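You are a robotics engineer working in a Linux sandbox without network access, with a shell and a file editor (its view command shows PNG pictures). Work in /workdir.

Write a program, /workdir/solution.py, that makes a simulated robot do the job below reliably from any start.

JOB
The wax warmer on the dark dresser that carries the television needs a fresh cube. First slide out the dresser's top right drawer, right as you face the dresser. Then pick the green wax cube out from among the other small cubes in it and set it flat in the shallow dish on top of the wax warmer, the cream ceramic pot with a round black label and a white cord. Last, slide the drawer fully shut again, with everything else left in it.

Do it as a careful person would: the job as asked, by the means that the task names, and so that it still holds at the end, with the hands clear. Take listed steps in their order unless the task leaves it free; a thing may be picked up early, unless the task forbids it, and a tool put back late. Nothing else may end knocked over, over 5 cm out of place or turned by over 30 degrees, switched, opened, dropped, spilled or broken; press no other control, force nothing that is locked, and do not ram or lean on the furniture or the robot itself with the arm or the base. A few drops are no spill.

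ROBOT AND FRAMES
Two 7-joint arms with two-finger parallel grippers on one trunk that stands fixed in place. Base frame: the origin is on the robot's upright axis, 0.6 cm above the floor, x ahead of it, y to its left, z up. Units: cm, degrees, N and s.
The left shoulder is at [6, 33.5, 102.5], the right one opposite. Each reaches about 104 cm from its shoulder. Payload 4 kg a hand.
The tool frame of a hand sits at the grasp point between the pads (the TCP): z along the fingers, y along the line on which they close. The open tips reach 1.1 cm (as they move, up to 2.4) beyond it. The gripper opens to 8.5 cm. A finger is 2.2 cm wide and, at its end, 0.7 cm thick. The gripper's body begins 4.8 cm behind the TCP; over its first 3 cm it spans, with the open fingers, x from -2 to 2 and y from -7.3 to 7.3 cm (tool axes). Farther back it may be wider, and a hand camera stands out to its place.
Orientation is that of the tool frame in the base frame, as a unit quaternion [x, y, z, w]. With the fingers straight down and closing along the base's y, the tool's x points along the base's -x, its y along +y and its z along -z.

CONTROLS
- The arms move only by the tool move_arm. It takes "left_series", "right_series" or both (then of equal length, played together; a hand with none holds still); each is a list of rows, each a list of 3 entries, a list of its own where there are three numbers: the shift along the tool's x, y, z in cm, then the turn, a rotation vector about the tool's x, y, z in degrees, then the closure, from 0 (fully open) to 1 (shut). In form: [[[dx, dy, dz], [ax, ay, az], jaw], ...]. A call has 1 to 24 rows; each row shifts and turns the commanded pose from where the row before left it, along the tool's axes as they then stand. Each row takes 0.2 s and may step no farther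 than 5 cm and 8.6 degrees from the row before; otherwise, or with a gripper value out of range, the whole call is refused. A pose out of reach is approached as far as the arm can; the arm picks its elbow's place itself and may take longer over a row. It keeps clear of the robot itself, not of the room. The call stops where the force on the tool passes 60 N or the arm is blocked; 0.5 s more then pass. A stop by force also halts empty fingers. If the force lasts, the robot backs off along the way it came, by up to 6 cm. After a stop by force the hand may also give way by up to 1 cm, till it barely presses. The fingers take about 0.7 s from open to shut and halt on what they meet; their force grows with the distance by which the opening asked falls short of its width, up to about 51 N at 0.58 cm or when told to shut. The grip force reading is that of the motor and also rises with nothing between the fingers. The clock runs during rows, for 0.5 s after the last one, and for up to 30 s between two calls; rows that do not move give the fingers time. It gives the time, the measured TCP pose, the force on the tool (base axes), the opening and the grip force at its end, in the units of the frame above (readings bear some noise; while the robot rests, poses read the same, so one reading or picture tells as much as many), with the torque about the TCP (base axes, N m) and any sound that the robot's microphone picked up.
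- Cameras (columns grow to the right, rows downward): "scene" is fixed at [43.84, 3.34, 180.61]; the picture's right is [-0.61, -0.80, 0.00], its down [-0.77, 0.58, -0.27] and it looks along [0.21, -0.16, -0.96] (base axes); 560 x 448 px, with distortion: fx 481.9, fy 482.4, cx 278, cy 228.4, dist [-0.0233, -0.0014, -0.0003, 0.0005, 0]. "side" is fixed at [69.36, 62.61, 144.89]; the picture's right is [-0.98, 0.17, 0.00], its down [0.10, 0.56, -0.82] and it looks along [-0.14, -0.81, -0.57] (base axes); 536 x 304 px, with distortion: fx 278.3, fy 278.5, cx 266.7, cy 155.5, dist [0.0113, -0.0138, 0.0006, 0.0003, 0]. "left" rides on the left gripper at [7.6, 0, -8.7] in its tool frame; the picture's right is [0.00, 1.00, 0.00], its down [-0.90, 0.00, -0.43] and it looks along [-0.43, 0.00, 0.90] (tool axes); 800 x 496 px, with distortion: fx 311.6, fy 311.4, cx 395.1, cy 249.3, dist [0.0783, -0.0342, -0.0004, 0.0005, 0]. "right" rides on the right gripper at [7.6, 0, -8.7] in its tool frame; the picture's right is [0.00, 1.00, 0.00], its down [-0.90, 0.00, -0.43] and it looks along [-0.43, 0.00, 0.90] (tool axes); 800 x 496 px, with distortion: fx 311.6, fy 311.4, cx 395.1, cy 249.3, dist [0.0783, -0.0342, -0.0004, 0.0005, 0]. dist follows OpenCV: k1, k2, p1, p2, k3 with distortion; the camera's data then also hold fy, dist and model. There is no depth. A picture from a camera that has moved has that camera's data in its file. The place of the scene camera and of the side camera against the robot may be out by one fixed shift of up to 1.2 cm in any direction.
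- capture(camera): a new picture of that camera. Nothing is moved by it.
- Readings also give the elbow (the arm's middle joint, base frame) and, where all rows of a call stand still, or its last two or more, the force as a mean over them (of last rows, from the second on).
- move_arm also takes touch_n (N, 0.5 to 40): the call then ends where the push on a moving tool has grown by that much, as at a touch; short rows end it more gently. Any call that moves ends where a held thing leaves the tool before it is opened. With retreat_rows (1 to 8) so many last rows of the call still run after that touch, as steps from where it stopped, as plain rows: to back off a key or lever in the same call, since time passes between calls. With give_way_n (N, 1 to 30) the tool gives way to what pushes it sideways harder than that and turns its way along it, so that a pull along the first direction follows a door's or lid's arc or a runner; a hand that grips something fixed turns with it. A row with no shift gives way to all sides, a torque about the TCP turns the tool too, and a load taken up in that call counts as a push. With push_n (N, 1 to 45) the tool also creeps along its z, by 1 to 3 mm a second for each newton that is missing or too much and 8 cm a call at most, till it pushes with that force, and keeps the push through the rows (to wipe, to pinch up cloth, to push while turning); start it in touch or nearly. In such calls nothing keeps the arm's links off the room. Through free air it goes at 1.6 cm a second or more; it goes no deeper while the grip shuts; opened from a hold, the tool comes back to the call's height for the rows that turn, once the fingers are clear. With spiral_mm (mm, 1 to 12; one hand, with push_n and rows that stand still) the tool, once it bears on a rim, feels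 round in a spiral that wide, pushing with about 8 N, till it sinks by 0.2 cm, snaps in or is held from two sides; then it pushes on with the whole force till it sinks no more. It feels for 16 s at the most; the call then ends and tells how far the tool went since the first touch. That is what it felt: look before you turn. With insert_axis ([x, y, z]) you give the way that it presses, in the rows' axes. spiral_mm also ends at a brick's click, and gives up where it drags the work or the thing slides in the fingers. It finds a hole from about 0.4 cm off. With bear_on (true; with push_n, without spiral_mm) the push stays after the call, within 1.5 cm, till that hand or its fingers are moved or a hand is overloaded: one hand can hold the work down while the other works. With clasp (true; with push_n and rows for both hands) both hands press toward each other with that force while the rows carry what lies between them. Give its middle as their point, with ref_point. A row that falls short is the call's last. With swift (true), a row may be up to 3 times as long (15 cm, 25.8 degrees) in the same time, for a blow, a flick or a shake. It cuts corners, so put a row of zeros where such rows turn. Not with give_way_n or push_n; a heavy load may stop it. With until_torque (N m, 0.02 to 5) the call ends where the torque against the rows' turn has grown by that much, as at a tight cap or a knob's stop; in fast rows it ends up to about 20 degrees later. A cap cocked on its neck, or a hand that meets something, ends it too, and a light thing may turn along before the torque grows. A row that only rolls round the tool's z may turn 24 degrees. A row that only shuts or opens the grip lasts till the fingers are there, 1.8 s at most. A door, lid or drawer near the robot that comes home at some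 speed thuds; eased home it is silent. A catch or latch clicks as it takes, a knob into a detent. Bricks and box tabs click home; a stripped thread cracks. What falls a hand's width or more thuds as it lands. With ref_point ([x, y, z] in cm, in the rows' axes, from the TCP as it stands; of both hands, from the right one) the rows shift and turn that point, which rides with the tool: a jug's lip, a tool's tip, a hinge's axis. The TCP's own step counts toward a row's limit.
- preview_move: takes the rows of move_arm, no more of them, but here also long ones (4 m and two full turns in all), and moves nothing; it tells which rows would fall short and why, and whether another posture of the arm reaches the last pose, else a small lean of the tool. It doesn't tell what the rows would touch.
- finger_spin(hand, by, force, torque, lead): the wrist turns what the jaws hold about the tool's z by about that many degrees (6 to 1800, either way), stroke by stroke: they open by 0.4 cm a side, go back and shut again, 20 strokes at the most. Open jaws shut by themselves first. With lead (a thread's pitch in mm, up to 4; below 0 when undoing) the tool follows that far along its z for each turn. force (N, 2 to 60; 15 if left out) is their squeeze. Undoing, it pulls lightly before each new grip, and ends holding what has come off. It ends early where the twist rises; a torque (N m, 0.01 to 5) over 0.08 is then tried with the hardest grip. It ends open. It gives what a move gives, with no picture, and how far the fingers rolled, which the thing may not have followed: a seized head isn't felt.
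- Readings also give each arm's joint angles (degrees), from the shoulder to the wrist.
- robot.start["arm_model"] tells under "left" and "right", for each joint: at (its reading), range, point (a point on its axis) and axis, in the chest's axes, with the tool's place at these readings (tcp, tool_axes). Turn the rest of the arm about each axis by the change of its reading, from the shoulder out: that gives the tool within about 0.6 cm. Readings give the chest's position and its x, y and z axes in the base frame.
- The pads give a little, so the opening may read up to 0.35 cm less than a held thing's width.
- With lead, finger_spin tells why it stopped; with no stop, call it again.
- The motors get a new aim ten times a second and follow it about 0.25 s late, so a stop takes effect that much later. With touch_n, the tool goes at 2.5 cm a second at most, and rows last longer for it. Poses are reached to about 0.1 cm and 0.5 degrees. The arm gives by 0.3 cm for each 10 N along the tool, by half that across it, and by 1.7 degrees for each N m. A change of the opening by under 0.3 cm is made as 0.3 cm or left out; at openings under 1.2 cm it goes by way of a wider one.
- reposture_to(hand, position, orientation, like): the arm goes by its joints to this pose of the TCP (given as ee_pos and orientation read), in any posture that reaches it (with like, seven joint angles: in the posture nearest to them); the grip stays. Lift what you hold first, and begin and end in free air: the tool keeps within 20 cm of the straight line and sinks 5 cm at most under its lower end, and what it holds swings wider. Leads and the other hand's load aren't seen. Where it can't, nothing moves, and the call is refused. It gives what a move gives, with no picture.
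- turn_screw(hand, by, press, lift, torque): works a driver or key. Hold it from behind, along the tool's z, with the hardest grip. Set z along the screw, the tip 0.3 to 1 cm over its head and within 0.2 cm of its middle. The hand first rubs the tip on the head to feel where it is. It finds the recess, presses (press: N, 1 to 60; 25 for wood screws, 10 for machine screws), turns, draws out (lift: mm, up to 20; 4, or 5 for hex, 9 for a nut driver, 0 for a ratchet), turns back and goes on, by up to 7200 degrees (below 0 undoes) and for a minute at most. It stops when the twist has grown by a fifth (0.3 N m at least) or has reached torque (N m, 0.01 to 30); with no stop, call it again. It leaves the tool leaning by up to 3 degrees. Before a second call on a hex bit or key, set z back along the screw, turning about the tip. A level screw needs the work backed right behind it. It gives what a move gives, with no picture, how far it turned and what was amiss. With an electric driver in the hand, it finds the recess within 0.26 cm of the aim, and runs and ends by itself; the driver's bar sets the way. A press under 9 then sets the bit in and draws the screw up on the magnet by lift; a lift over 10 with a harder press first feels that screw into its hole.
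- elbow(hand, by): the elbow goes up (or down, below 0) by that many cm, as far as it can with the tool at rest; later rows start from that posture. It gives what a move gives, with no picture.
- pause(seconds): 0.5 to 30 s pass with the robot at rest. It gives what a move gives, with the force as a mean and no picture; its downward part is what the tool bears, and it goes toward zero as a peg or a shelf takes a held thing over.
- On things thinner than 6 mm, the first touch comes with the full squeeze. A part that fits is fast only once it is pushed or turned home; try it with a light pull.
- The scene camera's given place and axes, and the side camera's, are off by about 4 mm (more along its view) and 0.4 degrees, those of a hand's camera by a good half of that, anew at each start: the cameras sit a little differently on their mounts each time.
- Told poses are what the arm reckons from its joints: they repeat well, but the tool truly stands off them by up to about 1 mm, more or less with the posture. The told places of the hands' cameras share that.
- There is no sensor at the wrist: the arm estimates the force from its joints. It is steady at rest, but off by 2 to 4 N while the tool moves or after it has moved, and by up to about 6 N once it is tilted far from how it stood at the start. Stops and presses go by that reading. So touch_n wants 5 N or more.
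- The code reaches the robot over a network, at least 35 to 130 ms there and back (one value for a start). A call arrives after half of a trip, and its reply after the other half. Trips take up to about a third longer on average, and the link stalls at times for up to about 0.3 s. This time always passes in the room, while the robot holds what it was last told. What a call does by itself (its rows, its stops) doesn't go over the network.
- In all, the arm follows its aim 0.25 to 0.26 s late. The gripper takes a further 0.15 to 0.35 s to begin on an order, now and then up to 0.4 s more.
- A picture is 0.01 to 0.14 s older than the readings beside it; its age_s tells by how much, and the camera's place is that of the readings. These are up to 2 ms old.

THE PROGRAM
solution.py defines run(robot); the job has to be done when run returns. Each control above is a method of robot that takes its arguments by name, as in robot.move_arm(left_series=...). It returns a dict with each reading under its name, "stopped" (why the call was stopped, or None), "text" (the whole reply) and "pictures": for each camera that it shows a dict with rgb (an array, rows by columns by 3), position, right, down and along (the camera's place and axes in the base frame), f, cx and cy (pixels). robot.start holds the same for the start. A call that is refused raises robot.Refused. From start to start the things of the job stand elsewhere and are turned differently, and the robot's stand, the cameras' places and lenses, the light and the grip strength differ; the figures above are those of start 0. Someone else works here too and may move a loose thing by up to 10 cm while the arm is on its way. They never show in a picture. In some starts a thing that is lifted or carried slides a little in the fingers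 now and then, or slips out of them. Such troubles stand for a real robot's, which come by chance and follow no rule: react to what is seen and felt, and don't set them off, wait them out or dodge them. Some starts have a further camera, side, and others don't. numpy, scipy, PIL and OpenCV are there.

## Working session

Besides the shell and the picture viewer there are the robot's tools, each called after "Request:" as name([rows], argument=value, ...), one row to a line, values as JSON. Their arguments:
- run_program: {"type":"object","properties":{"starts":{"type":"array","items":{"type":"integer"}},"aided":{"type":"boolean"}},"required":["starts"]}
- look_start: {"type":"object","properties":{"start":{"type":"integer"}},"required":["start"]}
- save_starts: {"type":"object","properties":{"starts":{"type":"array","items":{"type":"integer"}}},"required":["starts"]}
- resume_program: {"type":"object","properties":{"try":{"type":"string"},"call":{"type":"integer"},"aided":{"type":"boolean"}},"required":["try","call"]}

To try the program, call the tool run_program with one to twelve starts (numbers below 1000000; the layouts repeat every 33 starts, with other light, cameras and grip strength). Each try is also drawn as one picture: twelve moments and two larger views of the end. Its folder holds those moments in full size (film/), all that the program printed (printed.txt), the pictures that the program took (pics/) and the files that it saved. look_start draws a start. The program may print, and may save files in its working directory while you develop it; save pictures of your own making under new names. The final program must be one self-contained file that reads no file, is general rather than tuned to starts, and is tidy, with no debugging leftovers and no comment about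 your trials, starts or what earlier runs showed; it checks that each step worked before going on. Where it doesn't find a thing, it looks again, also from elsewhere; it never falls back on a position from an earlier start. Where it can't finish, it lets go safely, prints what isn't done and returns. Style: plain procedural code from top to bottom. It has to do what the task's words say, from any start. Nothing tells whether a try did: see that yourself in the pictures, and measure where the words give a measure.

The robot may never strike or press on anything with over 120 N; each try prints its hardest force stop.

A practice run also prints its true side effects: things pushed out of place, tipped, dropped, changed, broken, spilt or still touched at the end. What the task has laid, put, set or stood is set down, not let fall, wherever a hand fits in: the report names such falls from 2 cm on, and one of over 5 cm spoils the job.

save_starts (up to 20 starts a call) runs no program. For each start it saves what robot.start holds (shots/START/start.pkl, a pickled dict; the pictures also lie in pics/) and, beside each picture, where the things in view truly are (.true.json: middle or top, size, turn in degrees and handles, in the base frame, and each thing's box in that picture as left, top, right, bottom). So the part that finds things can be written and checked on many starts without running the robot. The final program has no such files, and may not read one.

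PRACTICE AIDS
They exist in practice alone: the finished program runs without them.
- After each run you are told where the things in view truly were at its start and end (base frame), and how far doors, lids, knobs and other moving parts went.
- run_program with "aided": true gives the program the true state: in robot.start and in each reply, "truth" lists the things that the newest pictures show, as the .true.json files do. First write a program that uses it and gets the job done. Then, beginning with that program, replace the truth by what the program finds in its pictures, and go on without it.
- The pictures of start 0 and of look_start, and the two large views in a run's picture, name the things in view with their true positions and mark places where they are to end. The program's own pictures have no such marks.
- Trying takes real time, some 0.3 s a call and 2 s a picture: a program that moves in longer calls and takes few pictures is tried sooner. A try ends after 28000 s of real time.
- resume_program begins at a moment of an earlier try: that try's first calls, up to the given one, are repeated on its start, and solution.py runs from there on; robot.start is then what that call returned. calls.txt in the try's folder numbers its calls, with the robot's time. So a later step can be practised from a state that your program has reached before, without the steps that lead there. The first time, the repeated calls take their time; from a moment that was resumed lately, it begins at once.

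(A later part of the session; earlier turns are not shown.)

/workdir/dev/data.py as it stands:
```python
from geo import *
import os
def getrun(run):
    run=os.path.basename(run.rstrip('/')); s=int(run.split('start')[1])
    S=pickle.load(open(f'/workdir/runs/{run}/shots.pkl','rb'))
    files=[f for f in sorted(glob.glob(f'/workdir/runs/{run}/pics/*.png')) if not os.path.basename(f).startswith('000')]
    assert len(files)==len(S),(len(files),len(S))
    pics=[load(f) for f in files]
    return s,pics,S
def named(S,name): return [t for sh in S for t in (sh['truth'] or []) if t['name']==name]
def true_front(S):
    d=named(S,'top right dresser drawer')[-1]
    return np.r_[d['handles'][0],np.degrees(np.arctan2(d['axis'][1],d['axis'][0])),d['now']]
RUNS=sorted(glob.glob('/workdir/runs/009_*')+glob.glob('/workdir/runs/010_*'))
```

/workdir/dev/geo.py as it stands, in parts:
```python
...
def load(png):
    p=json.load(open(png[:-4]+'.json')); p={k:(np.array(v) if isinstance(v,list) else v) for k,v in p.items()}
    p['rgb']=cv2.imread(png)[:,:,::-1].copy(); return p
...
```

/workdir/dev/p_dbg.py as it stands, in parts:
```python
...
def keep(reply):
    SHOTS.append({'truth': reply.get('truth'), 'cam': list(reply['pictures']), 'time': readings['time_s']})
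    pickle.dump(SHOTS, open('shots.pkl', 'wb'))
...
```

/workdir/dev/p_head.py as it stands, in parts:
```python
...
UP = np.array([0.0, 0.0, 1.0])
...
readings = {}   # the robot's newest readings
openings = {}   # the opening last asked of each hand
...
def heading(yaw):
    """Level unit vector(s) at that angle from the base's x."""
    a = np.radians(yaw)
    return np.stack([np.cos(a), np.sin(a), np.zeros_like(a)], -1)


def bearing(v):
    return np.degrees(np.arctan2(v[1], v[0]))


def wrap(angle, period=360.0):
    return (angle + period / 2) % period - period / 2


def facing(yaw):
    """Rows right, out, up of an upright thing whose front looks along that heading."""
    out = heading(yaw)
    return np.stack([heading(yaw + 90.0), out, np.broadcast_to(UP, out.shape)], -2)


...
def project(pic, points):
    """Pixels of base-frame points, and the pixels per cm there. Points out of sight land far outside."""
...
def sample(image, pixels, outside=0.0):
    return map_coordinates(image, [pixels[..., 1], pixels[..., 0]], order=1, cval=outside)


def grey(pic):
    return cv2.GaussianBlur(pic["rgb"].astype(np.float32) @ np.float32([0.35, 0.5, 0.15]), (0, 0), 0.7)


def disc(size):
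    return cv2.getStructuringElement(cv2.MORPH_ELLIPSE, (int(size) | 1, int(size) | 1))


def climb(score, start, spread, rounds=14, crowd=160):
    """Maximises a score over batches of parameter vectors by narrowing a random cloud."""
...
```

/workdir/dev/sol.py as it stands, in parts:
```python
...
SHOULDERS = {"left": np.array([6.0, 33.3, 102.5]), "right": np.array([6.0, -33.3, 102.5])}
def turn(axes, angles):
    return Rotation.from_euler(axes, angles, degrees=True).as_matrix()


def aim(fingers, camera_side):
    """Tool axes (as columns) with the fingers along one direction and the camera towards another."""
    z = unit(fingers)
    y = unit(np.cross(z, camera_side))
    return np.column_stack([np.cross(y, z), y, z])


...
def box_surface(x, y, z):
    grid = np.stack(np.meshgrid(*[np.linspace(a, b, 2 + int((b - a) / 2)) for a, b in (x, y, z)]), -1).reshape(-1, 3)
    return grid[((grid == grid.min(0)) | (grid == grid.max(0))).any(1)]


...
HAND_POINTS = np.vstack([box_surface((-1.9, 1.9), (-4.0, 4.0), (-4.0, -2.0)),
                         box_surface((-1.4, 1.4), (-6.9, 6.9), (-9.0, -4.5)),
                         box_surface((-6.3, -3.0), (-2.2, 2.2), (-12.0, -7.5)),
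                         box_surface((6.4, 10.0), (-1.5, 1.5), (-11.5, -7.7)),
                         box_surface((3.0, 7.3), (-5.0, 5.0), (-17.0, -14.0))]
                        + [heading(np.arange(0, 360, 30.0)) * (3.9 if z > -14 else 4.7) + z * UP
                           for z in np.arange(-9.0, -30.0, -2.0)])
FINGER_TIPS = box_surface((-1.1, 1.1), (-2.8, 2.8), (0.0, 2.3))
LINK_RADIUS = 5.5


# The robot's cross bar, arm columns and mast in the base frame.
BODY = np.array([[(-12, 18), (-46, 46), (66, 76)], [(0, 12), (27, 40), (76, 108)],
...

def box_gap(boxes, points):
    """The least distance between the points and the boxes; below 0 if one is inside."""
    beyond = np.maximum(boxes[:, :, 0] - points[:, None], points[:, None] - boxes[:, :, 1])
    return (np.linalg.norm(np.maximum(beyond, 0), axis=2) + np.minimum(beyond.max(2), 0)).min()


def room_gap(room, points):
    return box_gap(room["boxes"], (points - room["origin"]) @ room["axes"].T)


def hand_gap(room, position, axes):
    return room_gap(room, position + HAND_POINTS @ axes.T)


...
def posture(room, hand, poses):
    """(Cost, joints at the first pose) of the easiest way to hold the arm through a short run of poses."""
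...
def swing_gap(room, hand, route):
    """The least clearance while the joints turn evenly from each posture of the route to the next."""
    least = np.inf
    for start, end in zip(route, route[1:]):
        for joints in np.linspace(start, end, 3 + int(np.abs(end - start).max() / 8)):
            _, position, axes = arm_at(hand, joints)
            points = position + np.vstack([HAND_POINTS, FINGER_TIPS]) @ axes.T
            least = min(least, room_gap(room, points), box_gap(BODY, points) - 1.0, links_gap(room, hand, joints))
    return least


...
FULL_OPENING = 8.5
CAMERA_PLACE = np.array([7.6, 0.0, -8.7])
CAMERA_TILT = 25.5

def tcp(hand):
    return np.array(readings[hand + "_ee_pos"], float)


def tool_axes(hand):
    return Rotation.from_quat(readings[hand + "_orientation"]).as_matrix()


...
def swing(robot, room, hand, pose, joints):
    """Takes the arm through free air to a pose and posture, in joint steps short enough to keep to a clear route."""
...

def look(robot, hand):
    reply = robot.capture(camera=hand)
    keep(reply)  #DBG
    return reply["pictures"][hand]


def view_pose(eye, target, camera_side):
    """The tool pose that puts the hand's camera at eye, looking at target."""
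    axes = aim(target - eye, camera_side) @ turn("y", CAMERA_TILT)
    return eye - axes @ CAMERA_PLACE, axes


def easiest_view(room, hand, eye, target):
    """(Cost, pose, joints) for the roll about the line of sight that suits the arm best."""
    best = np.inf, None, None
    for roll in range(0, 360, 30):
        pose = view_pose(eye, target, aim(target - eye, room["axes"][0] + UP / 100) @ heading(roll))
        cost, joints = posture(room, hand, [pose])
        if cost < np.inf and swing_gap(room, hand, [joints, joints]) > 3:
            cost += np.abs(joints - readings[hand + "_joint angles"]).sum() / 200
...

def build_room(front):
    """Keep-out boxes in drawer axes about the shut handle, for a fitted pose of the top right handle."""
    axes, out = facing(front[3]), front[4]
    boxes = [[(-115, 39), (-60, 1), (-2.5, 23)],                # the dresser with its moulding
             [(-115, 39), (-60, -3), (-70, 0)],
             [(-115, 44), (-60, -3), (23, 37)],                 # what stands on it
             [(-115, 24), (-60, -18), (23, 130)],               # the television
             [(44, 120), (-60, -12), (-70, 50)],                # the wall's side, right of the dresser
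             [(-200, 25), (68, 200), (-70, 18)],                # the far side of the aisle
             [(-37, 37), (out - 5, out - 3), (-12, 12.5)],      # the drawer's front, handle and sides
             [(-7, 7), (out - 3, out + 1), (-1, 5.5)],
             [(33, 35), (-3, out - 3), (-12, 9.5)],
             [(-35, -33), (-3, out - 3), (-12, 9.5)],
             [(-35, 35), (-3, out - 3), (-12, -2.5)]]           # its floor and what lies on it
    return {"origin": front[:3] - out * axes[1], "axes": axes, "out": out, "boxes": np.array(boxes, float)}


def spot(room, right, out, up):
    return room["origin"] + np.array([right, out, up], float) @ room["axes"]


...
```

View /workdir/dev/m1.png

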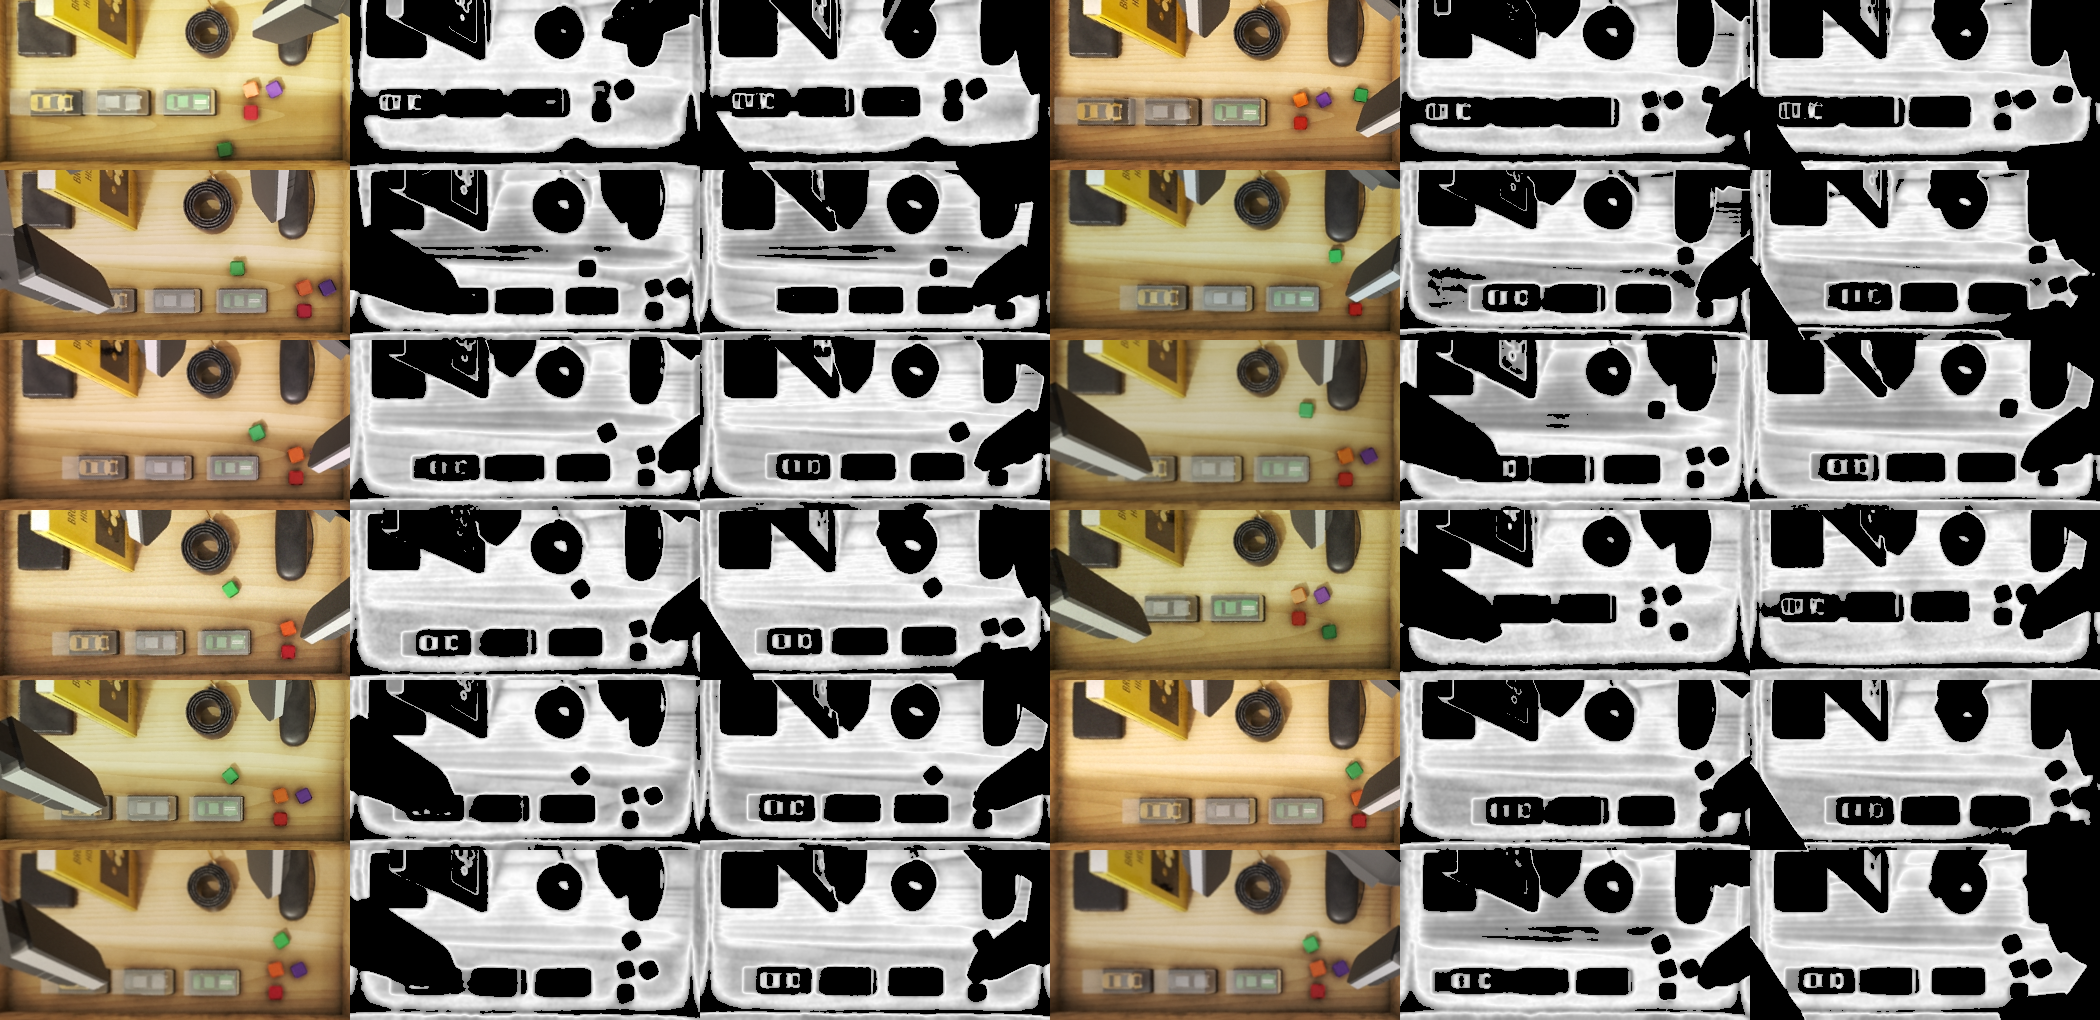

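```bash
cd /workdir/dev; cat > p_warm.py <<'E'


# ---------------------------------------------------------------- the wax warmer

# Its shape in its own (right, out, up) axes, from the middle of the dish's floor.
DISH_OVER_TOP = 12.1
LABEL_MIDDLE, LABEL_RADIUS = np.array([0.0, 5.3, -6.5]), 3.75
LABEL_SPOKES = heading(np.arange(0, 360, 15.0))[:, [0, 2, 1]]
RIM_HALF, RIM_HEIGHT = 5.7, 1.8
RIM_NORMALS = heading(np.repeat([0.0, 90.0, 180.0, 270.0], 7))
RIM_EDGE = RIM_HALF * RIM_NORMALS + np.tile(np.linspace(-5, 5, 7), 4)[:, None] * np.cross(UP, RIM_NORMALS) + RIM_HEIGHT * UP
DISH_POINTS = np.array([(x, y, 1.0) for x in np.linspace(-4.6, 4.6, 7) for y in np.linspace(-4.6, 4.6, 7)])


def warmer_levels(pic, level, poses, points):
    """Brightness at points of the warmer, for rows of (the dish's x, y, z, the label's heading)."""
    return sample(level, project(pic, poses[:, None, :3] + points @ facing(poses[:, 3]))[0], outside=np.nan)


def contrast(bright, dark, full):
    return np.nan_to_num(np.clip((bright - dark) / (bright + dark + 20) / full, 0, 1))


def label_match(pic, level, poses, slack):
    """From 0 to 1: a dark disc with cream all round it, under a bright dish."""
    cream, label = (warmer_levels(pic, level, poses, LABEL_MIDDLE + (LABEL_RADIUS + side) * LABEL_SPOKES)
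                    for side in (slack, -slack))
    dish = warmer_levels(pic, level, poses, DISH_POINTS[::4])
    return contrast(cream, label, 0.3).mean(1) * contrast(dish, label.mean(1, keepdims=True), 0.2).mean(1)


def rim_match(pic, level, poses, slack):
    """From 0 to 1: the bright rim stands out against what lies below it, wherever it forms the outline."""
    rim, beyond = (warmer_levels(pic, level, poses, RIM_EDGE + side * RIM_NORMALS) for side in (-slack, slack))
    eye = np.einsum("nij,nj->ni", facing(poses[:, 3]), pic["position"] - poses[:, :3])
    return (contrast(rim, beyond, 0.2) * (eye @ RIM_NORMALS.T < RIM_HALF)).mean(1)


def find_warmer(room, pics):
    """Pose of the warmer anywhere on this half of the dresser, from two or more pictures of its label, or None."""
    views = [(pic, grey(pic)) for pic in pics]
    places = np.array([spot(room, right, out, TOP_HEIGHT + DISH_OVER_TOP)
                       for right in np.arange(-30, 42, 0.8) for out in np.arange(-30, -3, 0.8)])
    grid = np.vstack([np.c_[places, np.full(len(places), bearing(room["axes"][1]) + yaw)] for yaw in range(-45, 46, 15)])
    pose = grid[sum(label_match(*view, grid, 0.8) for view in views).argmax()]
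    for slack, spread in ((0.7, 1.0), (0.3, 0.4)):
        pose, _ = climb(lambda p: sum(label_match(*view, p, slack) for view in views), pose, spread * np.array([1, 1, 1, 8]))
    matches = [label_match(*view, pose[None], 0.6)[0] for view in views]
    print('   label', np.array(matches))  #DBG
    return pose if sorted(matches)[-2] > 0.6 else None


def fit_warmer(label_pics, top_pic, guess):
    """The warmer's pose made exact with a picture from above, or None if that doesn't show its dish there."""
    views, top = [(pic, grey(pic)) for pic in label_pics], (top_pic, grey(top_pic))
    pose = guess
    for slack, spread in ((0.8, 1.0), (0.3, 0.4)):
        pose, _ = climb(lambda p: 2 * rim_match(*top, p, slack) + sum(label_match(*view, p, slack) for view in views),
                        pose, spread * np.array([1, 1, 1, 6]))
    print('   rim', rim_match(*top, pose[None], 0.5))  #DBG
    return pose if rim_match(*top, pose[None], 0.5)[0] > 0.45 else None
E
sed -i 's/^CAMERA_TILT = 25.5/CAMERA_TILT = 25.5\nFLOOR_HEIGHT, TOP_HEIGHT = -7.1, 22.4/' p_move.py
cat p_head.py p_handle.py p_arm.py p_move.py p_cube.py p_warm.py > sol.py
cat > t16.py <<'E'
from data import *
import sol,time
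for run in RUNS:
    s,pics,S=getrun(run); c=named(S,'wax warmer dish')[-1]
    fr=true_front(S); fr[:3]+=[0.3,0.3,0.6]
    room=sol.build_room(fr)
    t=time.time()
    w=sol.find_warmer(room,pics[6:8])
    if w is None: print(s,'none'); continue
    w2=sol.fit_warmer(pics[6:8],pics[8],w)
    e=lambda w:(room['axes']@(w[:3]-c['top']),'%.1f'%sol.wrap(w[3]+90-c['yaw']))
    print(s,*e(w),*e(w2),'%.1f'%(time.time()-t))
E
python t16.py
```

```text
   label [1. 1.]
   rim [0.86]
10 [0.39 0.21 0.74] -1.9 [ 0.08 -0.07  0.44] 0.0 0.4
   label [1. 1.]
   rim [0.91]
3 [0.   0.12 0.19] 0.1 [-0.09  0.11  0.12] 0.8 0.4
   label [1. 1.]
   rim [0.95]
11 [-0.04  0.06  0.75] 3.1 [0.01 0.19 0.74] 1.1 0.4
   label [0.95 1.  ]
   rim [0.97]
12 [-0.17  0.75  0.83] 0.3 [ 0.04 -0.04  0.19] -0.8 0.4
   label [1. 1.]
   rim [0.85]
13 [0.08 0.4  0.88] -0.1 [0.05 0.3  0.76] -0.2 0.4
   label [0.94 1.  ]
   rim [0.96]
2 [-0.13  0.03  0.17] 0.9 [-0.08  0.02  0.13] 0.6 0.4
   label [1. 1.]
   rim [0.94]
4 [0.06 0.28 0.46] -0.4 [-0.05  0.07  0.28] -0.0 0.4
   label [0.95 1.  ]
   rim [0.84]
5 [-0.46  0.19  0.52] 1.7 [-0.16 -0.11  0.26] -1.0 0.4
   label [1. 1.]
   rim [0.94]
6 [-0.08  0.34  0.55] -0.0 [0.04 0.22 0.42] -1.1 0.4
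   label [1. 1.]
   rim [0.64]
7 [-0.46  0.39  1.26] 0.6 [-0.28  0.37  1.2 ] -1.6 0.4
   label [1. 1.]
   rim [0.88]
8 [0.31 0.13 0.39] -1.0 [0.2  0.33 0.55] -0.6 0.4
   label [0.99 1.  ]
   rim [0.97]
9 [ 0.12 -0.13 -0.05] -1.0 [-0.17 -0.13 -0.13] 0.8 0.4
```

```bash
cd /workdir/dev; mkdir -p old; cp p_*.py r1.py old/; python - <<'E'
import re
s=open('p_arm.py').read()
s=s.replace('''def room_gap(room, points):
    return box_gap(room["boxes"], (points - room["origin"]) @ room["axes"].T)


def hand_gap(room, position, axes):
    return room_gap(room, position + HAND_POINTS @ axes.T)
''','''def room_gap(room, points, above=-np.inf):
    """The points' clearance from the room's keep-out boxes, leaving out those that end below a height."""
    gaps = [np.inf]
    for origin, axes, boxes in room["solids"].values():
        boxes = boxes[origin[2] + boxes[:, 2, 1] > above]
        if len(boxes):
            gaps.append(box_gap(boxes, (points - origin) @ axes.T))
    return min(gaps)
''')
s=s.replace('''FINGER_TIPS = box_surface((-1.1, 1.1), (-2.8, 2.8), (0.0, 2.3))
LINK_RADIUS = 5.5


# The robot's''','''FINGER_REACH, FINGER_HALF_WIDTH = 2.3, 1.1
LINK_RADIUS = 5.5
# The robot's''')
s=s.replace('''def box_gap(boxes, points):''','''def finger_points(opening):
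    """The ends of both fingers in tool axes, at that opening."""
    finger = box_surface((-FINGER_HALF_WIDTH, FINGER_HALF_WIDTH), (opening / 2, opening / 2 + 0.8), (-1.7, FINGER_REACH))
    return np.vstack([finger, finger * [1, -1, 1]])


def box_gap(boxes, points):''')
s=s.replace('''    least = np.inf
    for start, end in zip(route, route[1:]):''','''    least, outline = np.inf, np.vstack([HAND_POINTS, finger_points(openings[hand])])
    for start, end in zip(route, route[1:]):''')
s=s.replace('''position + np.vstack([HAND_POINTS, FINGER_TIPS]) @ axes.T''','''position + outline @ axes.T''')
open('p_arm.py','w').write(s)

s=open('p_move.py').read()
a=s.index('def look(robot, hand):'); b=s.index('def view_pose')
s=s[:a]+'''def look(robot, hand):
    """A picture from that hand's camera; "hidden" marks the pixels that its own fingers may cover."""
    reply = robot.capture(camera=hand)
    keep(reply, hand)  #DBG
    return with_fingers(reply["pictures"][hand], tcp(hand), tool_axes(hand), readings[hand + "_grip_width"])


def with_fingers(pic, position, axes, opening):
    hidden = np.zeros(pic["rgb"].shape[:2], np.uint8)
    half, reach = opening / 2, 2.4 - 1.3 * (opening / FULL_OPENING) ** 2
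    for side in (1, -1):
        for part in (((-1.2, 1.2), (half, half + 1.1), (-3.0, reach)), ((-1.9, 1.9), (half, half + 3.5), (-5.0, reach - 4))):
            pixels, _ = project(pic, position + box_surface(*part) * [1, side, 1] @ axes.T)
            cv2.fillConvexPoly(hidden, cv2.convexHull(pixels.astype(np.int32)), 1)
    hidden[[0, -1]] = hidden[:, [0, -1]] = 1
    return dict(pic, hidden=cv2.dilate(hidden, disc(13)).astype(np.float32))


'''+s[b:]
s=s.replace('''CAMERA_TILT = 25.5
FLOOR_HEIGHT, TOP_HEIGHT = -7.1, 22.4
''','''VIEW_TILT = 14.0    # what is looked at lies this far from the fingers' direction, so that it shows above them
''')
s=s.replace('turn("y", CAMERA_TILT)','turn("y", VIEW_TILT)')
a=s.index('def build_room(front):')
s=s[:a]+'''def park(robot, room, hand):
    """Takes an idle arm back to its own side of the robot."""
    options = []
    for place in ((28, 8, 16), (20, 14, 16), (28, 0, 22), (20, 0, 26)):
        for yaw in range(0, 360, 45):
            pose = SHOULDERS[hand] + np.array(place) * [1, np.sign(SHOULDERS[hand][1]), 1], aim(-UP, heading(yaw))
            cost, joints = posture(room, hand, [pose])
            if cost < np.inf and swing_gap(room, hand, [joints, joints]) > 5:
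                options.append((cost + np.abs(joints - readings[hand + "_joint angles"]).sum() / 200, pose, joints))
        if options:
            swing(robot, room, hand, *min(options, key=lambda option: option[0])[1:])
            return
'''
open('p_move.py','w').write(s)
E
cat > p_room.py <<'E'


# ---------------------------------------------------------------- the room about the dresser

FLOOR_HEIGHT, TOP_HEIGHT = -7.1, 22.4   # of the drawer's floor and the dresser's top, over the handle
DRESSER = np.array([[(-115, 39), (-60, 1), (11, 23)],       # its moulding and top
                    [(-115, 39), (-60, -0.5), (-2.5, 11)],  # the back of the open drawer, where tall things stand
                    [(-115, 39), (-60, -3), (-70, -8)],
                    [(-115, 10), (-60, -4), (23, 29)],      # the television's feet
                    [(-115, 44), (-60, -18), (23, 36)],     # what stands at the back
                    [(-115, 24), (-60, -18), (23, 130)],    # the television
                    [(44, 120), (-60, -12), (-70, 50)],     # the wall's side, right of the dresser
                    [(-200, 25), (68, 200), (-70, 18)]])    # the far side of the aisle
UNSEEN_TOP = np.array([[(-115, 44), (-60, -3), (23, 37)]])


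def build_room(front):
    """Drawer axes about the shut handle, and keep-out boxes, for a fitted pose of the top right handle."""
    axes = facing(front[3])
    origin = front[:3] - front[4] * axes[1]
    room = {"origin": origin, "axes": axes, "solids": {"dresser": (origin, axes, DRESSER), "warmer": (origin, axes, UNSEEN_TOP)}}
    set_drawer(room, front[4])
    return room


def set_drawer(room, out):
    room["out"] = out
    room["solids"]["drawer"] = room["origin"], room["axes"], np.array(
        [[(-37, 37), (out - 5, out - 3), (-12, 12.5)], [(-7, 7), (out - 3, out + 1), (-1, 5.5)],    # front and handle
         [(33, 35), (-3, out - 3), (-12, 9.5)], [(-35, -33), (-3, out - 3), (-12, 9.5)],            # sides
         [(-35, 35), (-3, out - 3), (-12, FLOOR_HEIGHT)]])


def spot(room, right, out, up):
    return room["origin"] + np.array([right, out, up], float) @ room["axes"]


def in_drawer_axes(room, points):
    return (points - room["origin"]) @ room["axes"].T
E
cat > t17.py <<'E'
from data import *
import sol
out=[]
for run,idx in ((RUNS[1],(2,3,4)),(RUNS[4],(2,4,8))):
    s,pics,S=getrun(run); L=pickle.load(open(run+'/log.pkl','rb'))
    for i in idx:
        r=[l for l in L if l['time_s']==S[i]['time']][-1]; h=S[i]['cam'][0]
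        sol.readings.update(r)
        p=sol.with_fingers(pics[i],sol.tcp(h),sol.tool_axes(h),r[h+'_grip_width'])
        im=p['rgb'][...,::-1].copy(); im[...,2]=np.where(p['hidden']>0,im[...,2]//2+127,im[...,2]); out.append(im[200:])
cv2.imwrite('m1.png',np.vstack([np.hstack(out[0:2]),np.hstack(out[4:6])]))
E
cat p_head.py p_handle.py p_room.py p_arm.py p_move.py p_cube.py p_warm.py > sol.py; python t17.py
```

```text
(no output)
```

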